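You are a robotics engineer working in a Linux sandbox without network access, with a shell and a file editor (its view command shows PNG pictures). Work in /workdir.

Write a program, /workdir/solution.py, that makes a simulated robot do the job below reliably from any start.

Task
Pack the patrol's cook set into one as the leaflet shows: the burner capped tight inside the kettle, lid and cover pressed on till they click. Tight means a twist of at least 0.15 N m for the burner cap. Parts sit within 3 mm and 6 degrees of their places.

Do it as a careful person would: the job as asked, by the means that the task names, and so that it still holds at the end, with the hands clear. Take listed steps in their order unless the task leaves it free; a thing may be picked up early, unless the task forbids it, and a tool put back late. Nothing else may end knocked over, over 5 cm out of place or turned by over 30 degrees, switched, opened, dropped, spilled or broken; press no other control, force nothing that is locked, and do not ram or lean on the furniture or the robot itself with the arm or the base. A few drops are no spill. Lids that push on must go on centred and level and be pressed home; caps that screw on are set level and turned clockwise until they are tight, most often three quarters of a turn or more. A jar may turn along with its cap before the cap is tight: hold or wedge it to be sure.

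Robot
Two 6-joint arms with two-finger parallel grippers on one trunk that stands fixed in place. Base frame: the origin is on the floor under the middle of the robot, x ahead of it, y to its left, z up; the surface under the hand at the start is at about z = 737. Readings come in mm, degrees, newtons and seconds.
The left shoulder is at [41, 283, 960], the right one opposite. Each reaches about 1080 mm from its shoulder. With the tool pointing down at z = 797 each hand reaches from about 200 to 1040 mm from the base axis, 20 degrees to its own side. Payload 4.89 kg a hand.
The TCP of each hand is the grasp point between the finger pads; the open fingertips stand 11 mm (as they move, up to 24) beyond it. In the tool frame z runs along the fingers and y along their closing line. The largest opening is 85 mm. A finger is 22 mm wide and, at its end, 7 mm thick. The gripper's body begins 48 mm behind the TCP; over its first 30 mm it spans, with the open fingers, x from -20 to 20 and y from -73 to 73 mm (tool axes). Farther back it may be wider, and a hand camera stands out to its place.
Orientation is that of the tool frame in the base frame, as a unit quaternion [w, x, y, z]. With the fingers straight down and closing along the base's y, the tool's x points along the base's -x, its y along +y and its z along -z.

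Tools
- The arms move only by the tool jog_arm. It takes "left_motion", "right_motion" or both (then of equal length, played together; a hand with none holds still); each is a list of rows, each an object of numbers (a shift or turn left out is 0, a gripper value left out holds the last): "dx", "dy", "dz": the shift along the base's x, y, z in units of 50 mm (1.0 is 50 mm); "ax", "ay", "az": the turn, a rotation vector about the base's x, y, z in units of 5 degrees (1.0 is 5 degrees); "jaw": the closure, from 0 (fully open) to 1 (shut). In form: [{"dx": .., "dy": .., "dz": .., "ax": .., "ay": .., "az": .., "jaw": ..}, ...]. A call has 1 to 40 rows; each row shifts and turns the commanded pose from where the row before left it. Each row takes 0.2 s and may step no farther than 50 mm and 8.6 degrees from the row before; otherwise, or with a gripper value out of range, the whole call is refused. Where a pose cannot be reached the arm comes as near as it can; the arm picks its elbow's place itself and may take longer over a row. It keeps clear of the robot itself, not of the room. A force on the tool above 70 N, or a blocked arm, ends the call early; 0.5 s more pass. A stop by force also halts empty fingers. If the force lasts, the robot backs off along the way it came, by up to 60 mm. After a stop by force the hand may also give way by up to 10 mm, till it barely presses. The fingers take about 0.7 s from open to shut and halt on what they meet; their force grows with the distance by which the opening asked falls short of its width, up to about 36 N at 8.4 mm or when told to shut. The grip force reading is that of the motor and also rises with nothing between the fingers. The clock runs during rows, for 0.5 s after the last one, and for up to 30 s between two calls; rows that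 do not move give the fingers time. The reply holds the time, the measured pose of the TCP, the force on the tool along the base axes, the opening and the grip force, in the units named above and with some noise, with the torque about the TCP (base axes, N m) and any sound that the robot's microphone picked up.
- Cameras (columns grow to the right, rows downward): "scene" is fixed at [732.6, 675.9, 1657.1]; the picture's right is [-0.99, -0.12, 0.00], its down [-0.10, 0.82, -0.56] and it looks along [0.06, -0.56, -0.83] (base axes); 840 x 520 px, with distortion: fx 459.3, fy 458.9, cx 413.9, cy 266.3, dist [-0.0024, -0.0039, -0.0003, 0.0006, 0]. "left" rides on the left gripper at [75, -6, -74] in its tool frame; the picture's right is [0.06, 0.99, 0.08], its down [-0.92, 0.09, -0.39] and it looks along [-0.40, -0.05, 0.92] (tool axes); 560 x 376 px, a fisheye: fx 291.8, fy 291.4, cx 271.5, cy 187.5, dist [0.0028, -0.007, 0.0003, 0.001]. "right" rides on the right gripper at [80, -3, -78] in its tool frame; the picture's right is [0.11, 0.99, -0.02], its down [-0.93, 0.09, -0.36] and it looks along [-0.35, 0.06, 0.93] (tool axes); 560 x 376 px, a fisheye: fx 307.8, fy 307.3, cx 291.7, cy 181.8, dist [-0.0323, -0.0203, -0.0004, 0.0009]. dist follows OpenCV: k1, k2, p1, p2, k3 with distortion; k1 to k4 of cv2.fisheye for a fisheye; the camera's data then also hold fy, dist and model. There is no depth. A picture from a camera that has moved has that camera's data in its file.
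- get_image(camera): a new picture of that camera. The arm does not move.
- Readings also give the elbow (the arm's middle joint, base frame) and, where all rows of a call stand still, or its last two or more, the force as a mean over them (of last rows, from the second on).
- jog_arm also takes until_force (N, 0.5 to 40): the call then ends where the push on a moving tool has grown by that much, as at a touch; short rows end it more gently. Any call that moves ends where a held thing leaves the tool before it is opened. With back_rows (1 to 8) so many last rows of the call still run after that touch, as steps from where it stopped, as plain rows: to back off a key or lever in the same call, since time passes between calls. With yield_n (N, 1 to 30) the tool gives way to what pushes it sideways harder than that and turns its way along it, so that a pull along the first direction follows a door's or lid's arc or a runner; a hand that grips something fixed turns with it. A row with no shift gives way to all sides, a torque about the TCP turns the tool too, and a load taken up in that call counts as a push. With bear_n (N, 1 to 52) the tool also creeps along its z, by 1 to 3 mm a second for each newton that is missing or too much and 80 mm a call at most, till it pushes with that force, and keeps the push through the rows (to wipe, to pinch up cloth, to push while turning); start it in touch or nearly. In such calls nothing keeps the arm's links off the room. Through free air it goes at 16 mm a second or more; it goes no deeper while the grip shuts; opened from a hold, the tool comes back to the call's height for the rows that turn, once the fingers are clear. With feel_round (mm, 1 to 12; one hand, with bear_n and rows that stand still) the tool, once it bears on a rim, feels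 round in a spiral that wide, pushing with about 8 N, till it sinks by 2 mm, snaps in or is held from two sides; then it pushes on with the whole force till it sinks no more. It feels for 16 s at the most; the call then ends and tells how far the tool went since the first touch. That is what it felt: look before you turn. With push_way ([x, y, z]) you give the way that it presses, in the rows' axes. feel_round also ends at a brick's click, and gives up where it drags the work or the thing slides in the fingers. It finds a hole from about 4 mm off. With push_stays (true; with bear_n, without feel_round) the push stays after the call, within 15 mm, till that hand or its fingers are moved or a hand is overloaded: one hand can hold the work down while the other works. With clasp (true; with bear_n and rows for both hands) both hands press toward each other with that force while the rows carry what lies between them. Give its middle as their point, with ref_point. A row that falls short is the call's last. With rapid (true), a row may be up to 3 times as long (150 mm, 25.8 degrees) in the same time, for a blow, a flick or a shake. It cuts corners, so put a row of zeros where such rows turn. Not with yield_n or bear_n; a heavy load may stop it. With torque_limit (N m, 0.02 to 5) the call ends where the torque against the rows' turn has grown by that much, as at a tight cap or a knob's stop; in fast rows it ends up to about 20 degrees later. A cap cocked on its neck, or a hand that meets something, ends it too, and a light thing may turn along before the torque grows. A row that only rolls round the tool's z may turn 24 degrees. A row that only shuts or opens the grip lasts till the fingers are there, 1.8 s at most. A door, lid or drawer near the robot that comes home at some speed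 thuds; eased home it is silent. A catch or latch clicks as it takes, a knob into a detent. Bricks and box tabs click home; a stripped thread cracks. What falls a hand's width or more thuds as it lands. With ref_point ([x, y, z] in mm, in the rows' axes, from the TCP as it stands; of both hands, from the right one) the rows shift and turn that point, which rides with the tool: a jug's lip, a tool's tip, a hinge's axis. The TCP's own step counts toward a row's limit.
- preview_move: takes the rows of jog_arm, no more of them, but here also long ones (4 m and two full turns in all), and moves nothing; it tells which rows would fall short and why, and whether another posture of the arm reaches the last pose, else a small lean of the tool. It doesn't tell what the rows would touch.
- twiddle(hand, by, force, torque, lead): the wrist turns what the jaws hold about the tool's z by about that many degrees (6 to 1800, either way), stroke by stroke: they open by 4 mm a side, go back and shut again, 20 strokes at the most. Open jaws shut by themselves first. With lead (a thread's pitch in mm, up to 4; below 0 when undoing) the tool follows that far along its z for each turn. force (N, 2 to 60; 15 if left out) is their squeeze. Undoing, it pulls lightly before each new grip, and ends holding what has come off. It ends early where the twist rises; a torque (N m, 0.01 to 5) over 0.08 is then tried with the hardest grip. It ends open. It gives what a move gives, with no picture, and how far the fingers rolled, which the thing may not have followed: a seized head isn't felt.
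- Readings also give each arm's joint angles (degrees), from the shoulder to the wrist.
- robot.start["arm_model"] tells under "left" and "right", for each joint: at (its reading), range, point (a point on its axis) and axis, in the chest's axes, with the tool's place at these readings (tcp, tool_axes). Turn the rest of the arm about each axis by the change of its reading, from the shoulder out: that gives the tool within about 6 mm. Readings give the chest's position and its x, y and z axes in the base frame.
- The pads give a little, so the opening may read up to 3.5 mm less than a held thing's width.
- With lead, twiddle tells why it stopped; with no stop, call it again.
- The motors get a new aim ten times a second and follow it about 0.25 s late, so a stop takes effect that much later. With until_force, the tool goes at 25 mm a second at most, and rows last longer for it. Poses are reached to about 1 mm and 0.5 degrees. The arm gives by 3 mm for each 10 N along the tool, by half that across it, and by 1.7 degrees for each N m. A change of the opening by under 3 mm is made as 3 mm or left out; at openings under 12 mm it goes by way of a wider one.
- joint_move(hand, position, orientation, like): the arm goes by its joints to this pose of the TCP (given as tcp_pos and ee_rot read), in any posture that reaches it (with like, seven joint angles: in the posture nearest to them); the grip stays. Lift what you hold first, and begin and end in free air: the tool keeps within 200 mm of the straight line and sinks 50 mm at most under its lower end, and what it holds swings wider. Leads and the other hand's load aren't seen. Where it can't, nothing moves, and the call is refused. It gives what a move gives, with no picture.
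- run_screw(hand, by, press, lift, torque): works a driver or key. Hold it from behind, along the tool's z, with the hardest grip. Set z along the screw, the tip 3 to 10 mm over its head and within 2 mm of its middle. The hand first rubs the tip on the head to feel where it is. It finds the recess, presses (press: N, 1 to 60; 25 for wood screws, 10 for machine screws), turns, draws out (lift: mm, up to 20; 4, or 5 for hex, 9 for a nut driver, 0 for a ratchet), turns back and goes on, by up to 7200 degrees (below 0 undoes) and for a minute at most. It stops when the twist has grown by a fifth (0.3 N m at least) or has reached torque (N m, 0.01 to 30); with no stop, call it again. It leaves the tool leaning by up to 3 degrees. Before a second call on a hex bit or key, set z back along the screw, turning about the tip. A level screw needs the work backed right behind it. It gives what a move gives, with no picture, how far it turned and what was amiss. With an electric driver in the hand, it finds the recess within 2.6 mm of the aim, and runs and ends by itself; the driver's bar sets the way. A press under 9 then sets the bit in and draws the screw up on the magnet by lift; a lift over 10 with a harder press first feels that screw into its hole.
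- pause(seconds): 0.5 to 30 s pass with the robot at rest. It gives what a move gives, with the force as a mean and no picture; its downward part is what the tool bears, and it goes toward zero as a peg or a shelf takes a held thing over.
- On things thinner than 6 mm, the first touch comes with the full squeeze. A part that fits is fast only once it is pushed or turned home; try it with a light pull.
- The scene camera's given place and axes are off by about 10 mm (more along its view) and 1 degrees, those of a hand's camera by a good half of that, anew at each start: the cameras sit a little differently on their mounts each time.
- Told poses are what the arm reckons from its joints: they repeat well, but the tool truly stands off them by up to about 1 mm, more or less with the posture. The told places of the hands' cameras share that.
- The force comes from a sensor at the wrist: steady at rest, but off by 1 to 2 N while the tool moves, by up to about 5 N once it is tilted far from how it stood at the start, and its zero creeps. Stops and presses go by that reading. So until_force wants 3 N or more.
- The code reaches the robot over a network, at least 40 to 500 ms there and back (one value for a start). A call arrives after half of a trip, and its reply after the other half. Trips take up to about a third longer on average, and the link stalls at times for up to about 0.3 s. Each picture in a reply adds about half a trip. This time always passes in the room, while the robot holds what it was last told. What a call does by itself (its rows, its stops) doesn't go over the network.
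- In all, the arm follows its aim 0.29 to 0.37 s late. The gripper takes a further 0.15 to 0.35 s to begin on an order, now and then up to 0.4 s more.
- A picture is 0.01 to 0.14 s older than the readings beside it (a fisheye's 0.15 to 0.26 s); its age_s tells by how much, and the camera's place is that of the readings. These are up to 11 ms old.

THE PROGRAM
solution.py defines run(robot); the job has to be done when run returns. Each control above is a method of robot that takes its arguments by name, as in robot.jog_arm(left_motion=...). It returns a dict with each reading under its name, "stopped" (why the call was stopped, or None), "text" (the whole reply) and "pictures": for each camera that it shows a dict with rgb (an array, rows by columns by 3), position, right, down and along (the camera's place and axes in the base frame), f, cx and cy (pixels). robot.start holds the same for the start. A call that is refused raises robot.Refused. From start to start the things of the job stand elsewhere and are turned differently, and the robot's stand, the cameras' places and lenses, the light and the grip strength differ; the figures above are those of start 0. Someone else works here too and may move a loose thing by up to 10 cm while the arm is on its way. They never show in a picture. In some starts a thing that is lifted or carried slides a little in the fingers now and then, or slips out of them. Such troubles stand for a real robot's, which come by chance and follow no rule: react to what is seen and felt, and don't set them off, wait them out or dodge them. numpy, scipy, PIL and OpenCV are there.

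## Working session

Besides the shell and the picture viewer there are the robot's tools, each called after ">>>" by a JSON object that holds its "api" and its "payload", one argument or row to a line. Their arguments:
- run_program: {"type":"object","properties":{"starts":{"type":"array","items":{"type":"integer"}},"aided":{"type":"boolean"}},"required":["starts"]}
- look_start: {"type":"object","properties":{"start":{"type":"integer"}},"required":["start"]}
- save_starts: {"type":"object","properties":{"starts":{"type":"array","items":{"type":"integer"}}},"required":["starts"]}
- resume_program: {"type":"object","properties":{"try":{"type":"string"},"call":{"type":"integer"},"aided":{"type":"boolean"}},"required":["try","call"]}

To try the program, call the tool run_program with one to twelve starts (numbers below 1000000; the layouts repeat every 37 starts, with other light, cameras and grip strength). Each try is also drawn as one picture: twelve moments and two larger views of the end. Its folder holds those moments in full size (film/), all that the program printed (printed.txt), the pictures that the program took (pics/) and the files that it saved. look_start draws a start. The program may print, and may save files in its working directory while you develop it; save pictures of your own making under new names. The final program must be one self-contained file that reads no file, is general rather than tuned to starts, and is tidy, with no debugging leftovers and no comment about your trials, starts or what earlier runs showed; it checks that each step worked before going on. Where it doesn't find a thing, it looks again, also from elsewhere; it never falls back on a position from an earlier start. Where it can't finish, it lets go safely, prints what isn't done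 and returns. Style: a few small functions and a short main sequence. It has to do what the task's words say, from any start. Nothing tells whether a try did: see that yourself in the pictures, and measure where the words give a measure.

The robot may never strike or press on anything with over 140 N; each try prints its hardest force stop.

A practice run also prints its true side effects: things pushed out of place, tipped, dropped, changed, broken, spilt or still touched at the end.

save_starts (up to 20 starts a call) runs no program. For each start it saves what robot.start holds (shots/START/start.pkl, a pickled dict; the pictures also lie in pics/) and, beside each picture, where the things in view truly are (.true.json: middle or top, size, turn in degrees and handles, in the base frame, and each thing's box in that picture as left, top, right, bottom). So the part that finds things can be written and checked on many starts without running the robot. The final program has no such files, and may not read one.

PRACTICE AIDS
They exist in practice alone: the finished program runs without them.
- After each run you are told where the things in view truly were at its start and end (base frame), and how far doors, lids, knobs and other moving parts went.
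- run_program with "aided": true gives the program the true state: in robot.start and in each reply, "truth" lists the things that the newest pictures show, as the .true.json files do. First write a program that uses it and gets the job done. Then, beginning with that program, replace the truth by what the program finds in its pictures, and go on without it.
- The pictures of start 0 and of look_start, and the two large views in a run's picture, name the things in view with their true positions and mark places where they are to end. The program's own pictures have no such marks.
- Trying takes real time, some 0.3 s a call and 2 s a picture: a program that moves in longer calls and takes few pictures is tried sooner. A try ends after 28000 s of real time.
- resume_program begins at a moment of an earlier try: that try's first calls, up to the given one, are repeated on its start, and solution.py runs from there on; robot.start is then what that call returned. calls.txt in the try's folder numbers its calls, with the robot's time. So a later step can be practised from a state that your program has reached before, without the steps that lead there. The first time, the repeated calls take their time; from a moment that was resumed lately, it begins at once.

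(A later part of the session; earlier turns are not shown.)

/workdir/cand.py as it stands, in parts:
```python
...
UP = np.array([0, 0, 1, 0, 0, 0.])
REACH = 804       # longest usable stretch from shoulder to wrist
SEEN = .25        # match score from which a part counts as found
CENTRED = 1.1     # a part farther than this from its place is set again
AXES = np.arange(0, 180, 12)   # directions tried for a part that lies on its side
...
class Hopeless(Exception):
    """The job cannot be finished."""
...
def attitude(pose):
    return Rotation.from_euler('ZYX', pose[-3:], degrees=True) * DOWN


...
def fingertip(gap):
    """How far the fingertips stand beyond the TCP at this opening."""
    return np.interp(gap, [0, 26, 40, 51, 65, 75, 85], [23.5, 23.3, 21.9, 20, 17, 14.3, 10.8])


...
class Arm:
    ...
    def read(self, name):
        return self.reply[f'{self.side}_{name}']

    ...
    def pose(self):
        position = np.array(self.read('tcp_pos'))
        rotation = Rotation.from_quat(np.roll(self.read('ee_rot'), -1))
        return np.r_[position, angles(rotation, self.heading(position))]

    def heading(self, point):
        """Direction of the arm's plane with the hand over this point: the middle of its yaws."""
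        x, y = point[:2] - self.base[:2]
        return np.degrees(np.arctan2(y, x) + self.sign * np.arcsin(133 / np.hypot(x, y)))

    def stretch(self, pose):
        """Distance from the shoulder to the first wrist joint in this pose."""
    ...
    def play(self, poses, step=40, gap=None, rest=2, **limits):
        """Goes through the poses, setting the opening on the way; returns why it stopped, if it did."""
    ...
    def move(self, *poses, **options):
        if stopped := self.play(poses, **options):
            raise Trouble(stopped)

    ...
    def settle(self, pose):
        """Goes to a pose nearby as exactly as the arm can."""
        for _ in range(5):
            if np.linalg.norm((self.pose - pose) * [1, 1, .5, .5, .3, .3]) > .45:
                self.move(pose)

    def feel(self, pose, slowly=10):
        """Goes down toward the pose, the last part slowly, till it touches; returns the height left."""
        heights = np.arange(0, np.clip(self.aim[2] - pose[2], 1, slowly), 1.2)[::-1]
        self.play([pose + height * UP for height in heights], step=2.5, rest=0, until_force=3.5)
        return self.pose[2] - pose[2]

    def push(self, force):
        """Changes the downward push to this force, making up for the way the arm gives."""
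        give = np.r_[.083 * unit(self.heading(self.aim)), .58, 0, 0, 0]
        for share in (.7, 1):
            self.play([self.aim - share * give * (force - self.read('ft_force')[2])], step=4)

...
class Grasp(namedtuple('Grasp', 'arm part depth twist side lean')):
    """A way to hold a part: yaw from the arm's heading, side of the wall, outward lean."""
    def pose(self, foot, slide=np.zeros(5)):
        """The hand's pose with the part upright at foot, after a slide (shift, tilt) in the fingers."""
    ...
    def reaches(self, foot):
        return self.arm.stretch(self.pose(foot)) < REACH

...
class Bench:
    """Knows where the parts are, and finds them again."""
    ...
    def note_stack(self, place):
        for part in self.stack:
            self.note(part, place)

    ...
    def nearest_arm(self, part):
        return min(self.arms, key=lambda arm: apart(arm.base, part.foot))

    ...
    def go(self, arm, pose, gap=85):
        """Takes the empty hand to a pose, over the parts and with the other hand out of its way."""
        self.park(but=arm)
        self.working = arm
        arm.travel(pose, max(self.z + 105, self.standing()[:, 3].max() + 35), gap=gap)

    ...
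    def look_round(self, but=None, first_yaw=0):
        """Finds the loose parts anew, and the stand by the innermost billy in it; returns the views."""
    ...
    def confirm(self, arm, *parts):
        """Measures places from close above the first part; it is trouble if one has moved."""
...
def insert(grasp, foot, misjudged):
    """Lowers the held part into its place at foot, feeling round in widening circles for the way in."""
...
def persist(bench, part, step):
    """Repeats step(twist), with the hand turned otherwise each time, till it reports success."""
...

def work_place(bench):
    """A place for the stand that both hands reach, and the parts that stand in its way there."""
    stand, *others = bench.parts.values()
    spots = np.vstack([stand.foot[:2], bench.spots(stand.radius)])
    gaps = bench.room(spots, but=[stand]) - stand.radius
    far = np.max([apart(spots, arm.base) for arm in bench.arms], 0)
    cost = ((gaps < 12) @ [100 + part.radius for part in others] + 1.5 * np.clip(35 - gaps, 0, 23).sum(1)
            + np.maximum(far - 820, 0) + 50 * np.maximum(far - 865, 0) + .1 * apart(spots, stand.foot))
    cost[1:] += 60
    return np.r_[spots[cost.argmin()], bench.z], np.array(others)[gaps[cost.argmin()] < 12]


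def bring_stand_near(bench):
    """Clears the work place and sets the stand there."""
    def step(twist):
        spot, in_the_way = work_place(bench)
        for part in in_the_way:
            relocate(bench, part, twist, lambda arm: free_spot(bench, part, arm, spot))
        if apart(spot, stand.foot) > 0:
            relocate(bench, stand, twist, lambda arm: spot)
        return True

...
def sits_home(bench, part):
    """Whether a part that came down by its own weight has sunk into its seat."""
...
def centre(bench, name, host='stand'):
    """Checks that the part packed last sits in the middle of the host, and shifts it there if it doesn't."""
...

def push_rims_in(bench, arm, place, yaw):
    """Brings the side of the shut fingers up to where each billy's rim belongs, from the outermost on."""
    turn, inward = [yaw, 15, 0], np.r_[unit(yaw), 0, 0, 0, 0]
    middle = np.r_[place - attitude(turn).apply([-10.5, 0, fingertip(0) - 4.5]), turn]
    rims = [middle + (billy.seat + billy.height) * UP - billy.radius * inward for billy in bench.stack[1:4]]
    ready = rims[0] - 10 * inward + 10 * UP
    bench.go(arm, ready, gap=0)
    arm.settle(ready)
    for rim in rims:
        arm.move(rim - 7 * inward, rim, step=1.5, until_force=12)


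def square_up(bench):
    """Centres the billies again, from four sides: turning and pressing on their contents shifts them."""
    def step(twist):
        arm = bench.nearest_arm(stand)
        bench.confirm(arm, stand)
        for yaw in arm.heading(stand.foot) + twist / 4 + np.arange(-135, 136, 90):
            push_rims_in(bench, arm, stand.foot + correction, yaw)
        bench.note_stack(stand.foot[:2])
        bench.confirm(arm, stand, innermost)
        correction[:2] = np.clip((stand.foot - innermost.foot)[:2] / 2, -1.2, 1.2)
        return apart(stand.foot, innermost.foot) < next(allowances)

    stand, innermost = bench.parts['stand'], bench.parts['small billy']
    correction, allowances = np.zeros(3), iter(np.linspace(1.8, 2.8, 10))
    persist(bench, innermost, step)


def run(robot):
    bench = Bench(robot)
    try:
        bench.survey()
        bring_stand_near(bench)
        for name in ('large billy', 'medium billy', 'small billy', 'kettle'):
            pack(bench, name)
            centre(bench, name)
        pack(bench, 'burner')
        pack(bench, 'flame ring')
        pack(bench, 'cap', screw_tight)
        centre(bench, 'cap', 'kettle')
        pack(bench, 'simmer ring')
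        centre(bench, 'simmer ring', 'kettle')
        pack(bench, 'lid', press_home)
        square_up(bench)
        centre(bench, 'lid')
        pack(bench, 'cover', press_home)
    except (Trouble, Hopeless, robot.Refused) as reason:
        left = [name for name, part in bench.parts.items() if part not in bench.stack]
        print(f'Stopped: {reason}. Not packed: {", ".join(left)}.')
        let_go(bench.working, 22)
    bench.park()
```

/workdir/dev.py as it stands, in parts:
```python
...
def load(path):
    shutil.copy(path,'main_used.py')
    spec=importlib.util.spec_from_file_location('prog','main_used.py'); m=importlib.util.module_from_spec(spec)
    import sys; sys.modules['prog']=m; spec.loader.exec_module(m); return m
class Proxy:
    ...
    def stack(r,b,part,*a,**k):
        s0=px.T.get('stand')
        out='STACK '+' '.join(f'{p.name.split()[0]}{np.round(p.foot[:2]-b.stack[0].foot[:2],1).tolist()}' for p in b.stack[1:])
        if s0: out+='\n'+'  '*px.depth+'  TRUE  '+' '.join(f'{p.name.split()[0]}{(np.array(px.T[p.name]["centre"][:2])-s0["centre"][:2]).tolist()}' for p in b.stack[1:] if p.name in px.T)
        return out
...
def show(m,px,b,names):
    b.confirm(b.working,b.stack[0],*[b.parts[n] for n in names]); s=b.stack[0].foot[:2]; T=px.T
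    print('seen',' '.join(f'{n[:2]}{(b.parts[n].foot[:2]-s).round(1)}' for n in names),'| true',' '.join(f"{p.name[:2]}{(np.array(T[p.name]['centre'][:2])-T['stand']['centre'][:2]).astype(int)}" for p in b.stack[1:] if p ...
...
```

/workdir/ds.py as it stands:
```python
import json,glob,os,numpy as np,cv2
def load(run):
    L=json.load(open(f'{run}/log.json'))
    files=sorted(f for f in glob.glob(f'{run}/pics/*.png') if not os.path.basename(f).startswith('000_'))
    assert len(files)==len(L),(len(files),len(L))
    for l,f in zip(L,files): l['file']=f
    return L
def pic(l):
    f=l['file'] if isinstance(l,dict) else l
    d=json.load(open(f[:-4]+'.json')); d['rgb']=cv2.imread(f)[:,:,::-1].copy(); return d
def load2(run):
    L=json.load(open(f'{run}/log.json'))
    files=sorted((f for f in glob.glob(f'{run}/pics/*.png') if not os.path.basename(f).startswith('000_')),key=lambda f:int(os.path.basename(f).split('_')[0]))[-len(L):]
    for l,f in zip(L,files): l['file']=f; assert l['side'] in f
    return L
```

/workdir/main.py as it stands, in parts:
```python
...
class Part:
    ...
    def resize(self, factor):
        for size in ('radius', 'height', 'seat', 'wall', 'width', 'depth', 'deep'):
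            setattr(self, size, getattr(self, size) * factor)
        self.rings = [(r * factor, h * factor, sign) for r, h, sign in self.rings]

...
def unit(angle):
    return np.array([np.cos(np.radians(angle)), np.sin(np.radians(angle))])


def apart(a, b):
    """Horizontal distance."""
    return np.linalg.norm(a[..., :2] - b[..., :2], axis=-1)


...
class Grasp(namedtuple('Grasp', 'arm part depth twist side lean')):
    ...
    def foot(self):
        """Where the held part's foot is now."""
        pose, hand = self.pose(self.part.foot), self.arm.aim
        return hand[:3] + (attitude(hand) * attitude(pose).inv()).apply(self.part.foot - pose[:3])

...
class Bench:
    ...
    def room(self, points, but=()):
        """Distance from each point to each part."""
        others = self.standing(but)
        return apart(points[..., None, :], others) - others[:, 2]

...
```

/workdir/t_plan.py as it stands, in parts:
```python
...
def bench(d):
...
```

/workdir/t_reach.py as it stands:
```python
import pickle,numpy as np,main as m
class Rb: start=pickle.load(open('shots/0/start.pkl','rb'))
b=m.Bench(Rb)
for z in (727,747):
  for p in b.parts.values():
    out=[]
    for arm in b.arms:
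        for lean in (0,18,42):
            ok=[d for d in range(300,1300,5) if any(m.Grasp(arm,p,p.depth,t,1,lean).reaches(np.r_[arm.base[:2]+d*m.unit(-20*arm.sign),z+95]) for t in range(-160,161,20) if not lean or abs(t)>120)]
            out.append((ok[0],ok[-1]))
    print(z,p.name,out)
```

View /workdir/v/m.png

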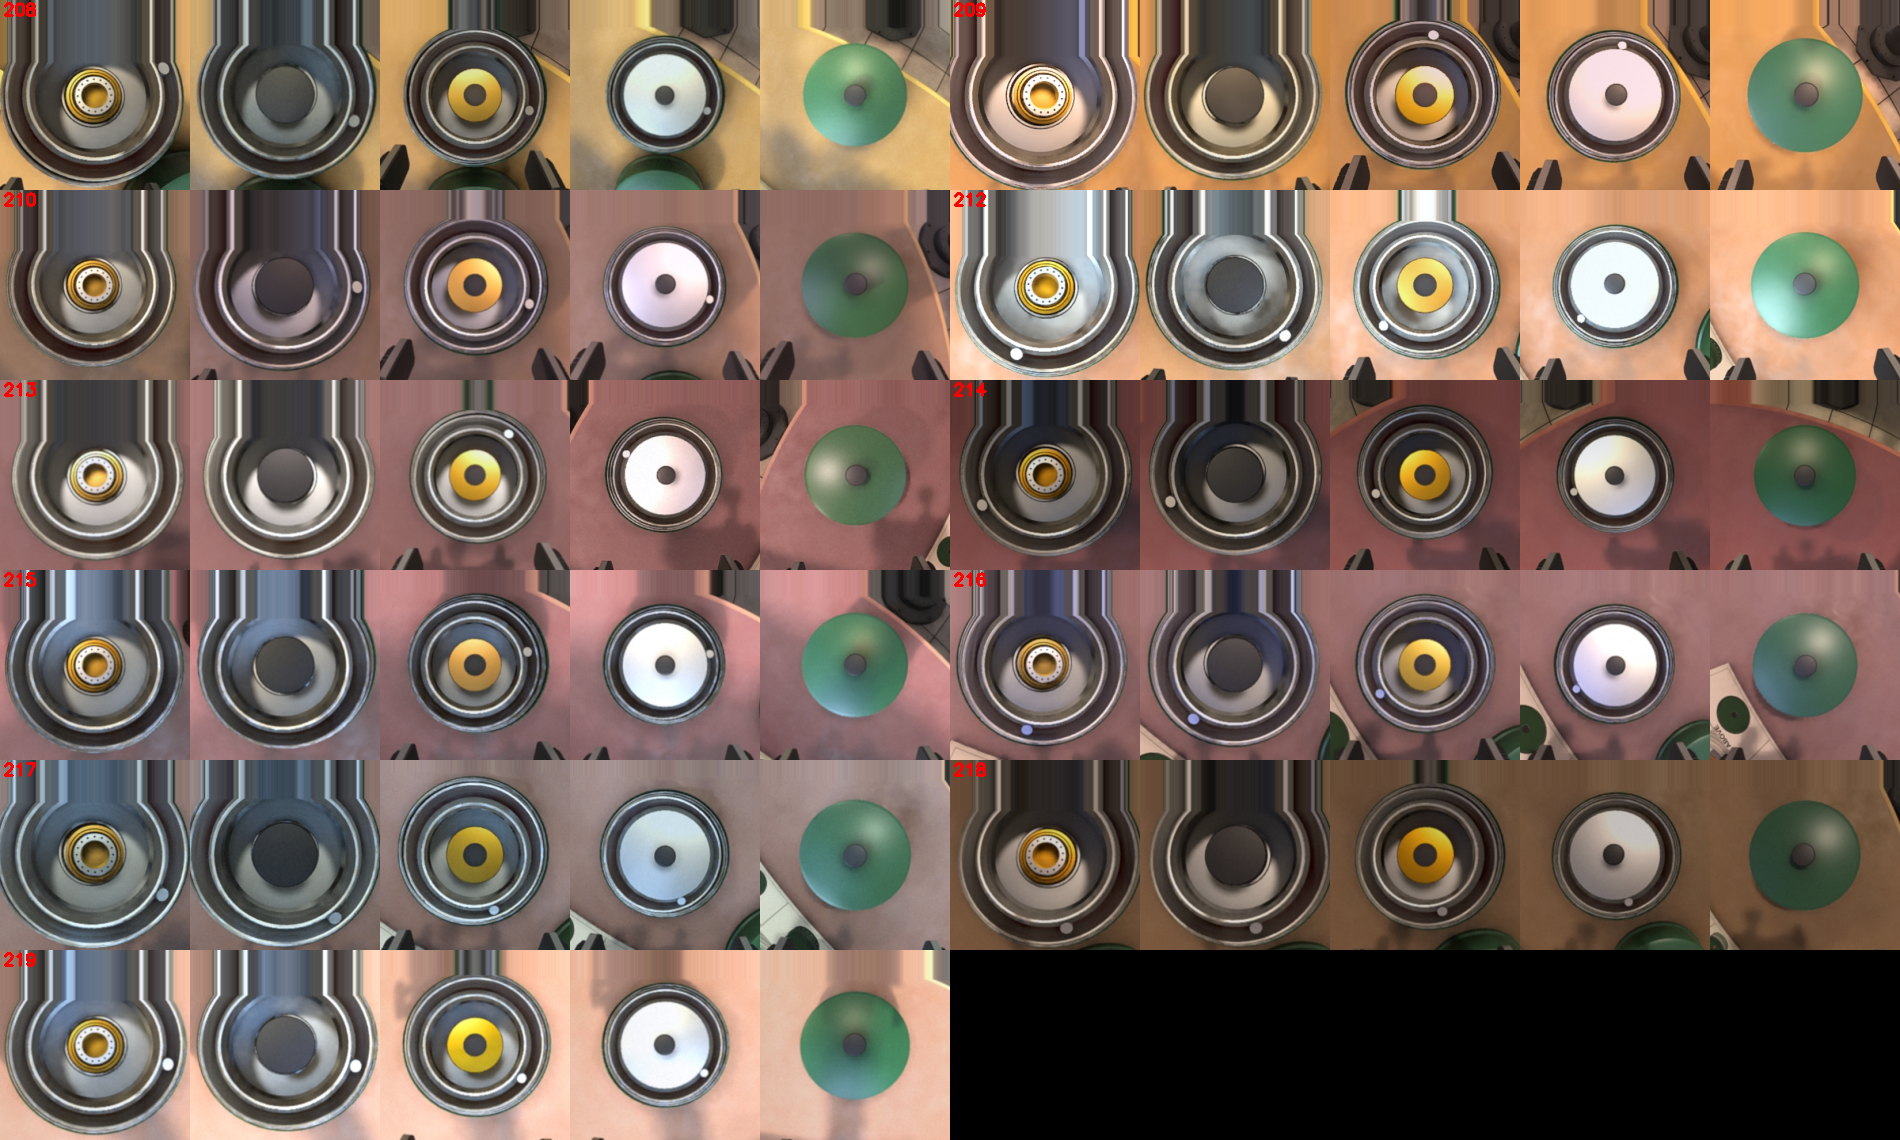

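```bash
cd /workdir && python3 t_when.py 061_start217; python3 t_when.py 061_start208 | tail; python3 t_reach.py | head -11; cat t_mc.py
```

```text
103_right.png [771.    3.4] 0.8 la[-1.3 -2.9] 0.20
132_right.png [771.    3.4] 0.73 la[-0.2 -1. ] 0.59 me[2.4 0.2] 0.37 sm[1.4 4.6] 0.36 ke[4.2 4. ] 0.24
134_right.png [771.1   3.4] 0.71 la[-0.1 -1.1] 0.55 me[2.4 0.4] 0.36 sm[1.4 4.8] 0.35 ke[2.  0.4] 0.21
139_right.png [770.8   3.5] 0.73 la[-0.  -1.1] 0.55 me[2.4 0.3] 0.35 sm[1.6 4.7] 0.34 ke[ 2.2 -0.5] 0.21
161_right.png [771.2   3.7] 0.73 la[-0.3 -0.5] 0.61 me[-0.2  2.8] 0.60 sm[-0.9 -0.2] 0.33 ke[2.2 3.3] 0.40
163_right.png [770.6   3.6] 0.75 la[-0.2 -0.6] 0.59 me[-0.1  2.7] 0.58 sm[-1.4 -0.1] 0.33 ke[3.6 3.3] 0.38
185_right.png [770.9   3.4] 0.73 la[-0.3 -0. ] 0.43 me[-0.5  0.3] 0.57 sm[-3.5  1.1] 0.32 ke[3.3 1.3] 0.37
189_right.png [771.1   3.5] 0.73 la[-0.3 -0. ] 0.44 me[-0.5  0.3] 0.58 sm[-3.7 -1.6] 0.32 ke[3.2 1.3] 0.36
214_right.png [770.9   3.6] 0.72 la[ 0.2 -0.8] 0.60 me[-2.8 -0.9] 0.47 sm[ 0.9 -2.2] 0.57 ke[-0.8 -2. ] 0.36
216_right.png [770.9   3.8] 0.72 la[ 0.1 -0.8] 0.65 me[-3.3 -0.9] 0.49 sm[ 0.9 -2.3] 0.55 ke[ 0.3 -1.5] 0.33
233_right.png [770.8   3.5] 0.74 la[ 0.  -0.5] 0.57 me[ 0.9 -3.1] 0.51 sm[-1.   0.2] 0.57 ke[-0.8  0.2] 0.31
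239_left.png [770.8   3. ] 0.67 la[ 0.  -0.6] 0.58 me[ 1.  -3.1] 0.52 sm[-0.8  0.2] 0.62 ke[-3.1 -1.3] 0.34
266_left.png [771.2   3. ] 0.64 la[-0.3 -0.5] 0.51 me[ 0.9 -2.5] 0.59 sm[-0.9  0.2] 0.76 ke[-0.2  1.2] 0.76
268_left.png [770.9   3. ] 0.68 la[-0.  -0.7] 0.59 me[ 0.9 -3.1] 0.59 sm[-0.8  0.2] 0.76 ke[-0.2  1.2] 0.77
274_left.png [770.6   2.8] 0.67 la[ 0.  -0.6] 0.59 me[ 0.9 -2.6] 0.60 sm[-0.8  0.3] 0.76 ke[0.6 2.9] 0.75
299_left.png [770.8   3.1] 0.66 la[-0.1 -0.6] 0.55 me[ 0.9 -2.4] 0.57 sm[-0.3  0.8] 0.74 ke[0.5 0.1] 0.76
303_left.png [770.8   3. ] 0.64 la[-0.3 -0.4] 0.50 me[ 0.9 -2.2] 0.59 sm[-0.4  0.7] 0.74 ke[0.4 0.1] 0.77
413_left.png [770.9   3. ] 0.65 la[-0.1 -0.6] 0.51 me[ 1.1 -2.7] 0.60 sm[-0.   0.2] 0.76 ke[1.3 2.5] 0.79
426_left.png [770.8   3. ] 0.64 la[ 0.  -0.4] 0.54 me[ 1.  -2.7] 0.59 sm[-0.1  0.2] 0.76 ke[1.2 2.4] 0.79
467_left.png [771.    3.1] 0.66 la[ 0.  -0.5] 0.53 me[ 1.2 -2.7] 0.59 sm[0.  0.1] 0.76 ke[1.3 2.3] 0.79
471_left.png [770.9   2.8] 0.65 la[ 0.  -0.6] 0.55 me[ 1.2 -2.8] 0.59 sm[-0.   0.1] 0.76 ke[1.3 2.2] 0.79
508_left.png [770.8   3.2] 0.68 la[-0.1 -0.7] 0.61 me[ 1.1 -3.2] 0.61 sm[-0.2  0.2] 0.74 ke[0.9 2.7] 0.35
534_left.png [770.8   2.7] 0.66 la[-0.3  0.6] 0.38 me[-0.7  0.4] 0.55 sm[-1.3  3.3] 0.73 ke[-0.2  5.4] 0.27
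536_left.png [770.7   3. ] 0.66 la[-0.   0.4] 0.40 me[-0.7  0.4] 0.55 sm[-1.3  3.4] 0.72 ke[-0.2  5.4] 0.26
566_left.png [770.8   3.1] 0.64 la[0.7 0.2] 0.43 me[ 0.3 -3.3] 0.44 sm[1.6 0.3] 0.72 ke[2.8 2.8] 0.36
568_left.png [770.8   3.1] 0.64 la[0.7 0.2] 0.42 me[ 0.3 -3.3] 0.44 sm[1.6 0.4] 0.72 ke[2.7 2.8] 0.36
579_left.png [770.8   3. ] 0.65 la[0.6 0.2] 0.42 me[ 1.1 -0.9] 0.49 sm[1.8 1.6] 0.72 ke[0.9 2.2] 0.35
597_left.png [770.8   3.1] 0.66 la[0.6 0.2] 0.41 me[0.2 0.3] 0.48 sm[ 1.8 -2. ] 0.72 ke[0.2 0.3] 0.34
601_left.png [770.7   2.9] 0.64 la[0.6 0.1] 0.41 me[0.2 0.3] 0.48 sm[ 1.8 -2. ] 0.72 ke[0.1 0.8] 0.34
319_right.png [ 650.6 -108.3] 0.64 la[-0.  -0.4] 0.36 me[ 1.1 -2.8] 0.45 sm[-0.2  0.2] 0.74 ke[-0.4  0.5] 0.77
323_right.png [ 650.1 -108.3] 0.6 la[ 0.1 -0.8] 0.39 me[ 1.6 -2.5] 0.48 sm[-0.1  0.2] 0.76 ke[-0.3  0.5] 0.77
451_left.png [ 650.1 -108.3] 0.57 la[ 0.4 -0.9] 0.40 me[ 4.1 -0.6] 0.48 sm[ 1.2 -0.4] 0.75 ke[ 1.2 -0.6] 0.80
487_right.png [ 650.6 -108.4] 0.62 la[ 0.6 -1.2] 0.42 me[ 1.8 -3.5] 0.50 sm[ 1.3 -0.5] 0.75 ke[ 1.4 -0.7] 0.80
511_left.png [ 650.1 -108.4] 0.65 la[ 0.4 -0.8] 0.38 me[ 1.4 -3.2] 0.48 sm[ 1.3 -0.5] 0.74 ke[ 1.3 -0.6] 0.79
555_right.png [ 650.7 -108.2] 0.67 la[ 0.4 -0.9] 0.45 me[ 1.4 -3.3] 0.49 sm[1.4 0.1] 0.75 ke[1.2 0.2] 0.38
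582_right.png [ 649.6 -107.6] 0.72 la[ 0.5 -2. ] 0.41 me[ 1.1 -1.7] 0.52 sm[1.  1.5] 0.73 ke[1.  1.5] 0.37
585_right.png [ 649.9 -107.6] 0.68 la[ 0.7 -2. ] 0.40 me[ 1.1 -1.8] 0.49 sm[1.  1.5] 0.72 ke[1.  1.8] 0.38
603_right.png [ 649.8 -107.5] 0.69 la[ 0.6 -1.9] 0.39 me[ 0.9 -2. ] 0.50 sm[1.1 1.1] 0.75 ke[-0.7 -0.2] 0.37
607_right.png [ 649.9 -107.6] 0.69 la[ 0.6 -1.9] 0.40 me[ 1. -2.] 0.48 sm[1.1 1.1] 0.75 ke[-0.6 -0.1] 0.37
727 stand [(300, 975), (300, 1005), (300, 1085), (300, 975), (300, 1010), (300, 1080)]
727 large billy [(300, 970), (300, 1000), (300, 1080), (300, 970), (300, 1005), (300, 1075)]
727 medium billy [(300, 960), (300, 1000), (300, 1075), (300, 960), (300, 1000), (300, 1070)]
727 small billy [(300, 955), (300, 995), (300, 1070), (300, 955), (300, 995), (300, 1070)]
727 kettle [(300, 935), (300, 985), (300, 1065), (300, 935), (300, 985), (300, 1060)]
727 burner [(300, 900), (300, 975), (300, 1055), (300, 900), (300, 975), (300, 1055)]
727 flame ring [(300, 900), (300, 975), (300, 1055), (300, 900), (300, 975), (300, 1055)]
727 cap [(300, 900), (300, 975), (300, 1055), (300, 900), (300, 975), (300, 1055)]
727 simmer ring [(300, 900), (300, 975), (300, 1055), (300, 900), (300, 975), (300, 1055)]
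727 lid [(300, 900), (300, 975), (300, 1055), (300, 900), (300, 975), (300, 1055)]
727 cover [(300, 890), (300, 970), (300, 1055), (300, 890), (300, 970), (300, 1055)]
import sys,glob,time,copy,numpy as np,t_plan,main as m
from t_plan import out
m.print=lambda *a: out.append('P:'+' '.join(a)[:50]) if len(out)<8 else None
rng=np.random.default_rng(int(sys.argv[1])); t0=time.time()
D=list({d[-3:]:d for d in sorted(sum((glob.glob(f'runs/{a}*') for a in '018 019 021 024 025 026 027 029'.split()),[]))}.values())
B={d:t_plan.bench(d) for d in D}; n=bad=0
while time.time()-t0<float(sys.argv[2]):
    d=D[n%len(D)]; b=copy.deepcopy(B[d]); P=list(b.parts.values()); k=rng.uniform(.96,1.04)*82.8/P[0].radius
    for p in P: p.resize(k)
    for _ in range(300):
        p=P[rng.choice(11,p=np.array([2,3,3,3,3,1,1,1,1,1,1])/20)]; q=p.foot[:2]+rng.uniform(50,100)*m.unit(rng.uniform(0,360))
        if b.room(q,but=[p]).min()>p.radius+10 and m.apart(b.spots(p.radius),q).min()<45: break
    p.foot[:2]=q; out.clear(); n+=1
    try:
        m.bring_stand_near(b)
        for name in list(b.parts)[1:]: m.pack(b,name)
    except Exception as e: bad+=1; print(d[-3:],int(d[-3:])%37,p.name,q.round(),*out[:4],repr(e),flush=True)
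print(n,bad)/workdir/main.py:295: RuntimeWarning: invalid value encountered in arcsin
  return np.degrees(np.arctan2(y, x) + self.sign * np.arcsin(133 / np.hypot(x, y)))
```

```bash
cd /workdir && sed -n '480,580p' runs/061_start217/calls.txt | cut -c1-170; ls runs/061_start217/pics | tail -30
```

```text
480 963.8 s jog_arm
481 967.3 s jog_arm
482 970.6 s jog_arm
483 973.9 s jog_arm
484 977.3 s jog_arm
485 977.4 s get_image
486 979.2 s jog_arm
487 979.3 s get_image
488 986.8 s jog_arm
489 990.5 s jog_arm
490 993.7 s jog_arm
491 997.0 s jog_arm
492 1001.1 s jog_arm
493 1002.4 s jog_arm
494 1003.6 s jog_arm
495 1004.9 s jog_arm
496 1006.2 s jog_arm
497 1007.5 s jog_arm
498 1011.1 s jog_arm
499 1014.4 s jog_arm
500 1017.7 s jog_arm
501 1021.7 s jog_arm
502 1023.0 s jog_arm
503 1024.3 s jog_arm
504 1027.8 s jog_arm
505 1031.0 s jog_arm
506 1034.3 s jog_arm
507 1038.4 s jog_arm
508 1039.6 s jog_arm
509 1040.9 s jog_arm
510 1042.2 s jog_arm
511 1045.9 s jog_arm
512 1049.1 s jog_arm
513 1052.4 s jog_arm
514 1056.1 s jog_arm
515 1056.2 s get_image
516 1057.9 s jog_arm
517 1058.0 s get_image
518 1062.6 s jog_arm
519 1064.9 s jog_arm
520 1067.2 s jog_arm
521 1068.4 s jog_arm
522 1069.7 s jog_arm
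523 1071.0 s jog_arm
524 1072.2 s jog_arm
525 1074.1 s jog_arm
526 1076.0 s jog_arm
527 1079.5 s jog_arm
528 1079.6 s get_image
529 1083.0 s jog_arm
530 1084.3 s jog_arm
531 1086.5 s jog_arm
532 1088.4 s jog_arm
533 1089.7 s jog_arm
534 1091.0 s jog_arm
535 1092.2 s jog_arm
536 1093.5 s jog_arm
537 1094.8 s jog_arm
538 1096.1 s jog_arm
539 1097.3 s jog_arm
540 1098.6 s jog_arm
541 1099.9 s jog_arm
542 1101.5 s jog_arm
543 1103.4 s jog_arm
544 1105.9 s jog_arm
545 1106.0 s get_image
546 1109.0 s jog_arm
547 1109.0 s get_image
548 1112.0 s jog_arm
549 1112.1 s get_image
550 1114.8 s jog_arm
551 1114.9 s get_image
552 1117.7 s jog_arm
553 1117.7 s get_image
554 1120.7 s jog_arm
555 1122.5 s jog_arm
556 1122.6 s get_image
557 1128.0 s jog_arm
558 1128.1 s get_image
559 1128.2 s get_image
560 1135.4 s jog_arm
561 1137.1 s jog_arm
562 1139.3 s jog_arm
563 1143.2 s jog_arm
564 1143.3 s get_image
565 1148.0 s jog_arm
566 1151.0 s jog_arm
567 1152.3 s jog_arm
568 1153.5 s jog_arm
569 1154.8 s jog_arm
570 1156.1 s jog_arm
571 1157.5 s jog_arm
572 1158.8 s jog_arm
573 1160.5 s jog_arm
574 1164.4 s jog_arm
575 1164.4 s get_image
576 1169.0 s jog_arm
534_left.json
534_left.png
536_left.json
536_left.png
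566_left.json
566_left.png
568_left.json
568_left.png
579_left.json
579_left.png
597_left.json
597_left.png
599_left.json
599_left.png
601_left.json
601_left.png
603_left.json
603_left.png
605_left.json
605_left.png
608_left.json
608_left.png
610_left.json
610_left.png
611_left.json
611_left.png
616_left.json
616_left.png
628_left.json
628_left.png
```

```bash
cd /workdir && sed -n '440,480p' runs/061_start217/calls.txt | tr '\n' ';'; python3 - <<'E'
import cv2,numpy as np
ims=[cv2.resize(cv2.imread(f'runs/061_start217/pics/{n}_left.png')[0:270,130:430],None,fx=2.1,fy=2.1,interpolation=cv2.INTER_CUBIC) for n in (508,534,566,568,579,597)]
cv2.imwrite('v/a.png',np.vstack([np.hstack(ims[:3]),np.hstack(ims[3:])]))
E
```

```text
440 870.2 s get_image;441 871.6 s jog_arm;442 872.9 s jog_arm;443 876.0 s jog_arm;444 877.9 s jog_arm;445 879.8 s jog_arm;446 883.2 s jog_arm;447 883.3 s get_image;448 886.9 s jog_arm;449 888.1 s jog_arm;450 889.4 s jog_arm;451 892.2 s jog_arm;452 893.5 s jog_arm;453 894.8 s jog_arm;454 896.0 s jog_arm;455 897.3 s jog_arm;456 899.0 s jog_arm;457 902.5 s jog_arm;458 902.5 s get_image;459 904.5 s jog_arm;460 904.5 s get_image;461 912.3 s jog_arm;462 913.6 s jog_arm;463 914.8 s jog_arm;464 918.5 s jog_arm;465 921.8 s jog_arm;466 925.0 s jog_arm;467 929.1 s jog_arm;468 932.6 s jog_arm;469 935.9 s jog_arm;470 939.1 s jog_arm;471 943.2 s jog_arm;472 944.5 s jog_arm;473 945.7 s jog_arm;474 947.0 s jog_arm;475 948.3 s jog_arm;476 949.5 s jog_arm;477 953.2 s jog_arm;478 956.5 s jog_arm;479 959.8 s jog_arm;480 963.8 s jog_arm;
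```

View /workdir/v/a.png

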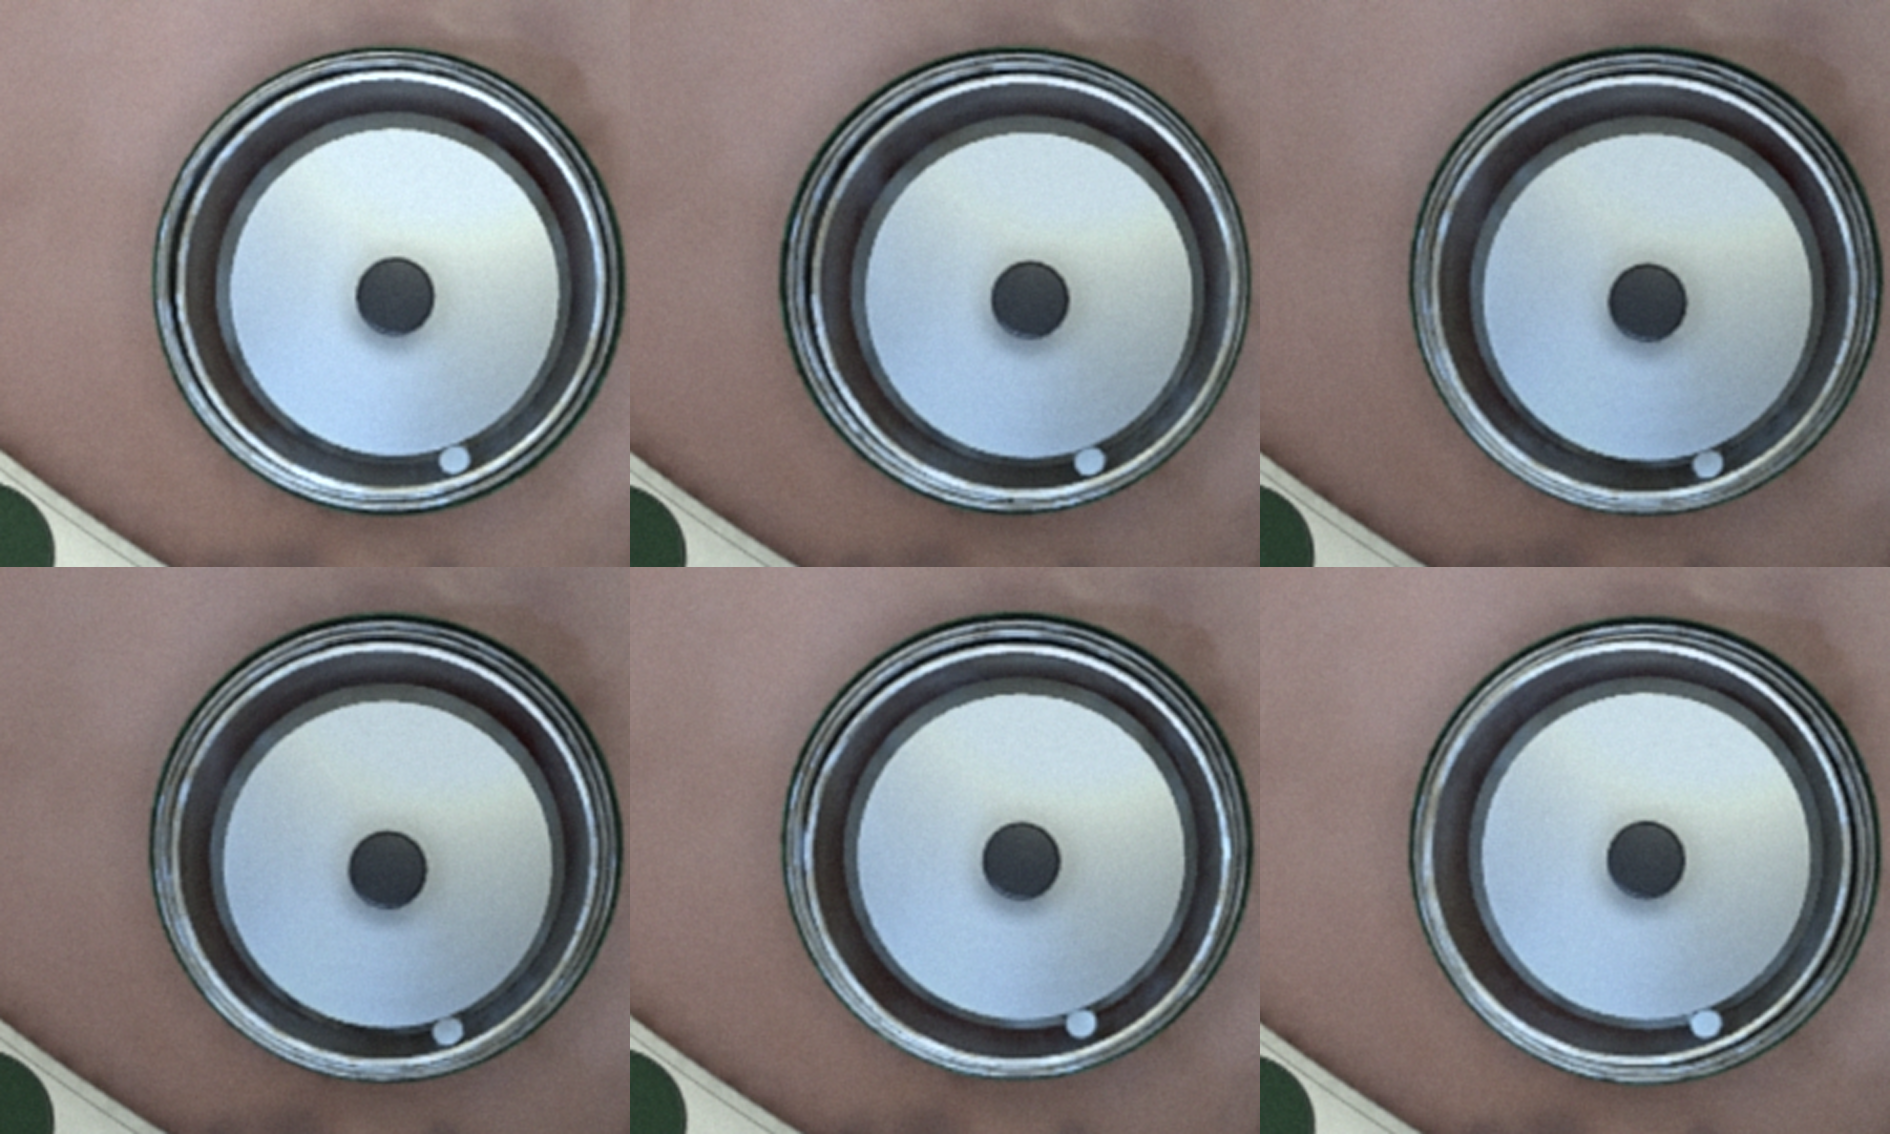

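```bash
cd /workdir; cat truth.py | head -30; cat > t_far.py <<'E'
import glob,numpy as np,t_plan,main as m
D=list({int(d[-3:])%37:d for d in sorted(sum((glob.glob(f'runs/{a}*') for a in '018 019 021 024 025 026 027 029'.split()),[]))}.values())
lim={'stand':1080,'large billy':1075,'medium billy':1070,'small billy':1070,'kettle':1060}
rng=np.random.default_rng(0); tot={}
for d in D:
    b=t_plan.bench(d)
    for n,p in b.parts.items():
        q=p.foot[:2]+rng.uniform(50,100,(400,1))*m.unit(rng.uniform(0,360,400)).T
        q=q[b.room(q,but=[p]).min(1)>p.radius+10]
        if not len(q): continue
        far=np.min([m.apart(q,a.base) for a in b.arms],0); f=(far>lim.get(n,1055)).mean(); tot.setdefault(n,[]).append(f)
        if f>0: print(d[-3:],int(d[-3:])%37,n,p.foot[:2].round(),round(min(m.apart(p.foot,a.base) for a in b.arms)),f'{f:.2f}',round(far.max()))
print(len(D),{n:round(np.mean(v),3) for n,v in tot.items()}, b.arms[0].base)
E
python3 t_far.py
```

```text
import json,os,numpy as np
def truth(s):
    s=s%37; th={}
    for c in ['scene','left','right']:
        for t in json.load(open(f'/workdir/shots/{s}/pics/000_{c}.true.json'))['things']: th[t['name']]=t
    return th
FULL=dict(stand='cooker stand',large='large billy',medium='medium billy',small='small billy',kettle='camp kettle',burner='spirit burner',flame='flame ring',cap='burner cap',simmer='simmer ring',lid='camp kettle lid',cover='cooker cover')
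113 2 flame ring [998. 140.] 978 0.06 1077
119 8 flame ring [942.  15.] 971 0.02 1066
120 9 simmer ring [1048. -222.] 1007 0.37 1103
120 9 cover [1012.   70.] 1015 0.34 1113
137 26 small billy [1002.  -40.] 1016 0.23 1113
147 36 cover [998.  72.] 1000 0.33 1098
36 {'stand': np.float64(0.0), 'large billy': np.float64(0.0), 'medium billy': np.float64(0.0), 'small billy': np.float64(0.006), 'kettle': np.float64(0.0), 'burner': np.float64(0.0), 'flame ring': np.float64(0.002), 'cap': np.float64(0.0), 'simmer ring': np.float64(0.01), 'lid': np.float64(0.0), 'cover': np.float64(0.019)} [ 60.  419.8 959.9]
```

```bash
cd /workdir && diff -q cand.py exp/main_v9.py; python3 - <<'E'
s=open('exp/main_v9.py').read()
a=s.index('def push_rims_in'); b=s.index('def run(robot)')
s=s[:a]+'''def push_rim_in(bench, arm, billy, place, yaw):
    """Brings the side of the shut fingers up to where the billy's rim belongs, in a stand at this place."""
    turn, inward = [yaw, 15, 0], np.r_[unit(yaw), 0, 0, 0, 0]
    middle = np.r_[place - attitude(turn).apply([-10.5, 0, fingertip(0) - 4.5]), turn]
    rim = middle + (billy.seat + billy.height) * UP - billy.radius * inward
    ready = rim - 10 * inward + 10 * UP
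    bench.go(arm, ready, gap=0)
    arm.settle(ready)
    arm.move(rim - 7 * inward, rim, step=1.5, until_force=12)


def square_up(bench):
    """Centres the pots again, from the outermost on: turning and pressing on their contents shifts them."""
    def step(twist):
        arm = bench.nearest_arm(stand)
        for billy in billies:
            bench.confirm(arm, stand)
            for yaw in arm.heading(stand.foot) + twist / 4 + np.arange(-135, 136, 90):
                push_rim_in(bench, arm, billy, stand.foot + correction, yaw)
        bench.note_stack(stand.foot[:2])
        centre(bench, 'lid')
        bench.confirm(arm, stand, billies[-1])
        shift = (stand.foot - billies[-1].foot)[:2]
        correction[:2] = np.clip(shift / 2, -.8, .8)
        return np.linalg.norm(shift) < next(allowances)

    stand, *billies = bench.stack[:4]
    correction, allowances = np.zeros(3), iter(np.linspace(1.8, 2.8, 10))
    persist(bench, billies[-1], step)


'''+s[b:]
s=s.replace("""        square_up(bench)
        centre(bench, 'lid')
""","""        square_up(bench)
""")
s=s.replace('''def work_place(bench):''','''def draw_nearer(bench, part):
    """Slides a part that is too far off to be gripped, with the fingertips on the near edge of its top."""
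    arm, (radius, height, _) = bench.nearest_arm(part), max(part.rims)
    nearer = np.r_[-unit(arm.heading(part.foot)), 0, 0, 0, 0]
    fingers = Grasp(arm, replace(part, height=height, width=0), depth=0, twist=160, side=0, lean=42)
    edge = fingers.pose(part.foot) + (radius - 12) * nearer
    if arm.stretch(edge) > REACH + 3:
        raise Hopeless(f'the {part.name} is out of reach')
    bench.go(arm, edge + 25 * UP, gap=0)
    arm.feel(edge - 10 * UP, slowly=25)
    arm.push(arm.read('ft_force')[2] + 3)
    arm.play([arm.aim + 45 * nearer], step=3)
    arm.move(arm.aim + 25 * UP, step=4)
    bench.look_round()


def work_place(bench):''')
s=s.replace('''    def step(twist):
        if not sits_home(bench, part):
''','''    def step(twist):
        if apart(bench.nearest_arm(part).base, part.foot) > GRIP_RANGE:
            return draw_nearer(bench, part)
        if not sits_home(bench, part):
''')
s=s.replace('''SEEN = .25 ''','''GRIP_RANGE = 1040   # farthest from the shoulder that a leaning hand picks a part up
SEEN = .25 ''')
s=s.replace("REACH = 804       #","REACH = 804         #").replace("SEEN = .25        #","SEEN = .25          #").replace("CENTRED = 1.1     #","CENTRED = 1.1       #")
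open('cand.py','w').write(s)
E
sed -n 18,28p cand.py; python3 - <<'E'
import pickle,numpy as np,cand as m
from dataclasses import replace
class Rb: start=pickle.load(open('shots/0/start.pkl','rb'))
b=m.Bench(Rb)
for z in (727,747):
  for p in b.parts.values():
    out=[]
    for arm in b.arms:
      for tw in (160,-160):
        r,h,_=max(p.rims); g=m.Grasp(arm,replace(p,height=h,width=0),0,tw,0,42)
        ok=[d for d in range(900,1300,2) for f in [np.r_[arm.base[:2]+d*m.unit(-20*arm.sign),z]] if arm.stretch(g.pose(f)-(r-12)*np.r_[m.unit(arm.heading(f)),0,0,0,0])<m.REACH+3]
        out.append(ok[-1])
    arm=b.arms[0]
    ok=[d for d in range(900,1300,2) if any(m.Grasp(arm,p,p.deep,t,s,42).reaches(np.r_[arm.base[:2]+d*m.unit(-20*arm.sign),z]) for t in (130,140,150,160,-130,-140,-150,-160) for s in(1,-1))]
    print(z,p.name,out,'grip at table level',ok[-1])
E
```

```text
DOWN = Rotation.from_quat([0, 1, 0, 0])
UP = np.array([0, 0, 1, 0, 0, 0.])
REACH = 804         # longest usable stretch from shoulder to wrist
GRIP_RANGE = 1040   # farthest from the shoulder that a leaning hand picks a part up
SEEN = .25          # match score from which a part counts as found
CENTRED = 1.1       # a part farther than this from its place is set again
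AXES = np.arange(0, 180, 12)   # directions tried for a part that lies on its side
GREEN, BRASS, GREY, ANY = (-1.25, 1, 0), (0, 1, -1.25), (0, -1, 1.3), (0, 0, 0)
# The small parts have one smooth face and one patterned face, which tell which way up they are.
SMOOTH_TOP = {'burner': False, 'flame ring': False, 'cap': True, 'simmer ring': True}

727 stand [1130, 1112, 1112, 1130] grip at table level 1084
727 large billy [1124, 1108, 1108, 1124] grip at table level 1080
727 medium billy [1120, 1102, 1102, 1120] grip at table level 1078
727 small billy [1114, 1096, 1096, 1114] grip at table level 1076
727 kettle [1096, 1078, 1078, 1096] grip at table level 1068
727 burner [1070, 1052, 1052, 1070] grip at table level 1054
727 flame ring [1062, 1044, 1044, 1062] grip at table level 1054
727 cap [1070, 1052, 1052, 1070] grip at table level 1052
727 simmer ring [1072, 1054, 1054, 1072] grip at table level 1050
727 lid [1092, 1074, 1074, 1092] grip at table level 1054
727 cover [1130, 1112, 1112, 1130] grip at table level 1058
747 stand [1130, 1114, 1114, 1130] grip at table level 1084
747 large billy [1126, 1108, 1108, 1126] grip at table level 1082
747 medium billy [1120, 1102, 1102, 1120] grip at table level 1078
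747 small billy [1114, 1096, 1096, 1114] grip at table level 1076
747 kettle [1096, 1078, 1078, 1096] grip at table level 1070
747 burner [1072, 1054, 1054, 1072] grip at table level 1056
747 flame ring [1064, 1046, 1046, 1064] grip at table level 1054
747 cap [1072, 1054, 1054, 1072] grip at table level 1054
747 simmer ring [1074, 1056, 1056, 1074] grip at table level 1052
747 lid [1094, 1076, 1076, 1094] grip at table level 1056
747 cover [1130, 1112, 1112, 1130] grip at table level 1058
```

```bash
cd /workdir; python3 - <<'E'
s=open('cand.py').read()
s=s.replace("depth=0, twist=160, side=0, lean=42","depth=0, twist=160 * arm.sign, side=0, lean=42").replace("GRIP_RANGE = 1040","GRIP_RANGE = 1050")
open('cand.py','w').write(s)
E
grep -n "GRIP_RANGE\|160 \* arm.sign" cand.py
cat > exp/far.py <<'E'
import sys
sys.path.insert(0,'/workdir')
import dev
def body(m,px):
    m.GRIP_RANGE=960; real=m.square_up
    def sq(b):
        dev.show(m,px,b,['large billy','small billy','lid']); real(b); dev.show(m,px,b,['large billy','small billy','lid'])
    m.square_up=sq
    drawn=m.draw_nearer
    def dn(b,p):
        was=p.foot.copy(); drawn(b,p); m.print('DRAWN',p.name,was[:2].round(),(p.foot-was)[:2].round(),'tilt',px.T[p.name]['tilt'])
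    m.draw_nearer=dn
    m.run(px)
def run(robot): dev.run(robot,'/workdir/cand.py',body=body)
E
cp exp/far.py solution.py
```

```text
21:GRIP_RANGE = 1050   # farthest from the shoulder that a leaning hand picks a part up
838:    fingers = Grasp(arm, replace(part, height=height, width=0), depth=0, twist=160 * arm.sign, side=0, lean=42)
1055:        if apart(bench.nearest_arm(part).base, part.foot) > GRIP_RANGE:
```

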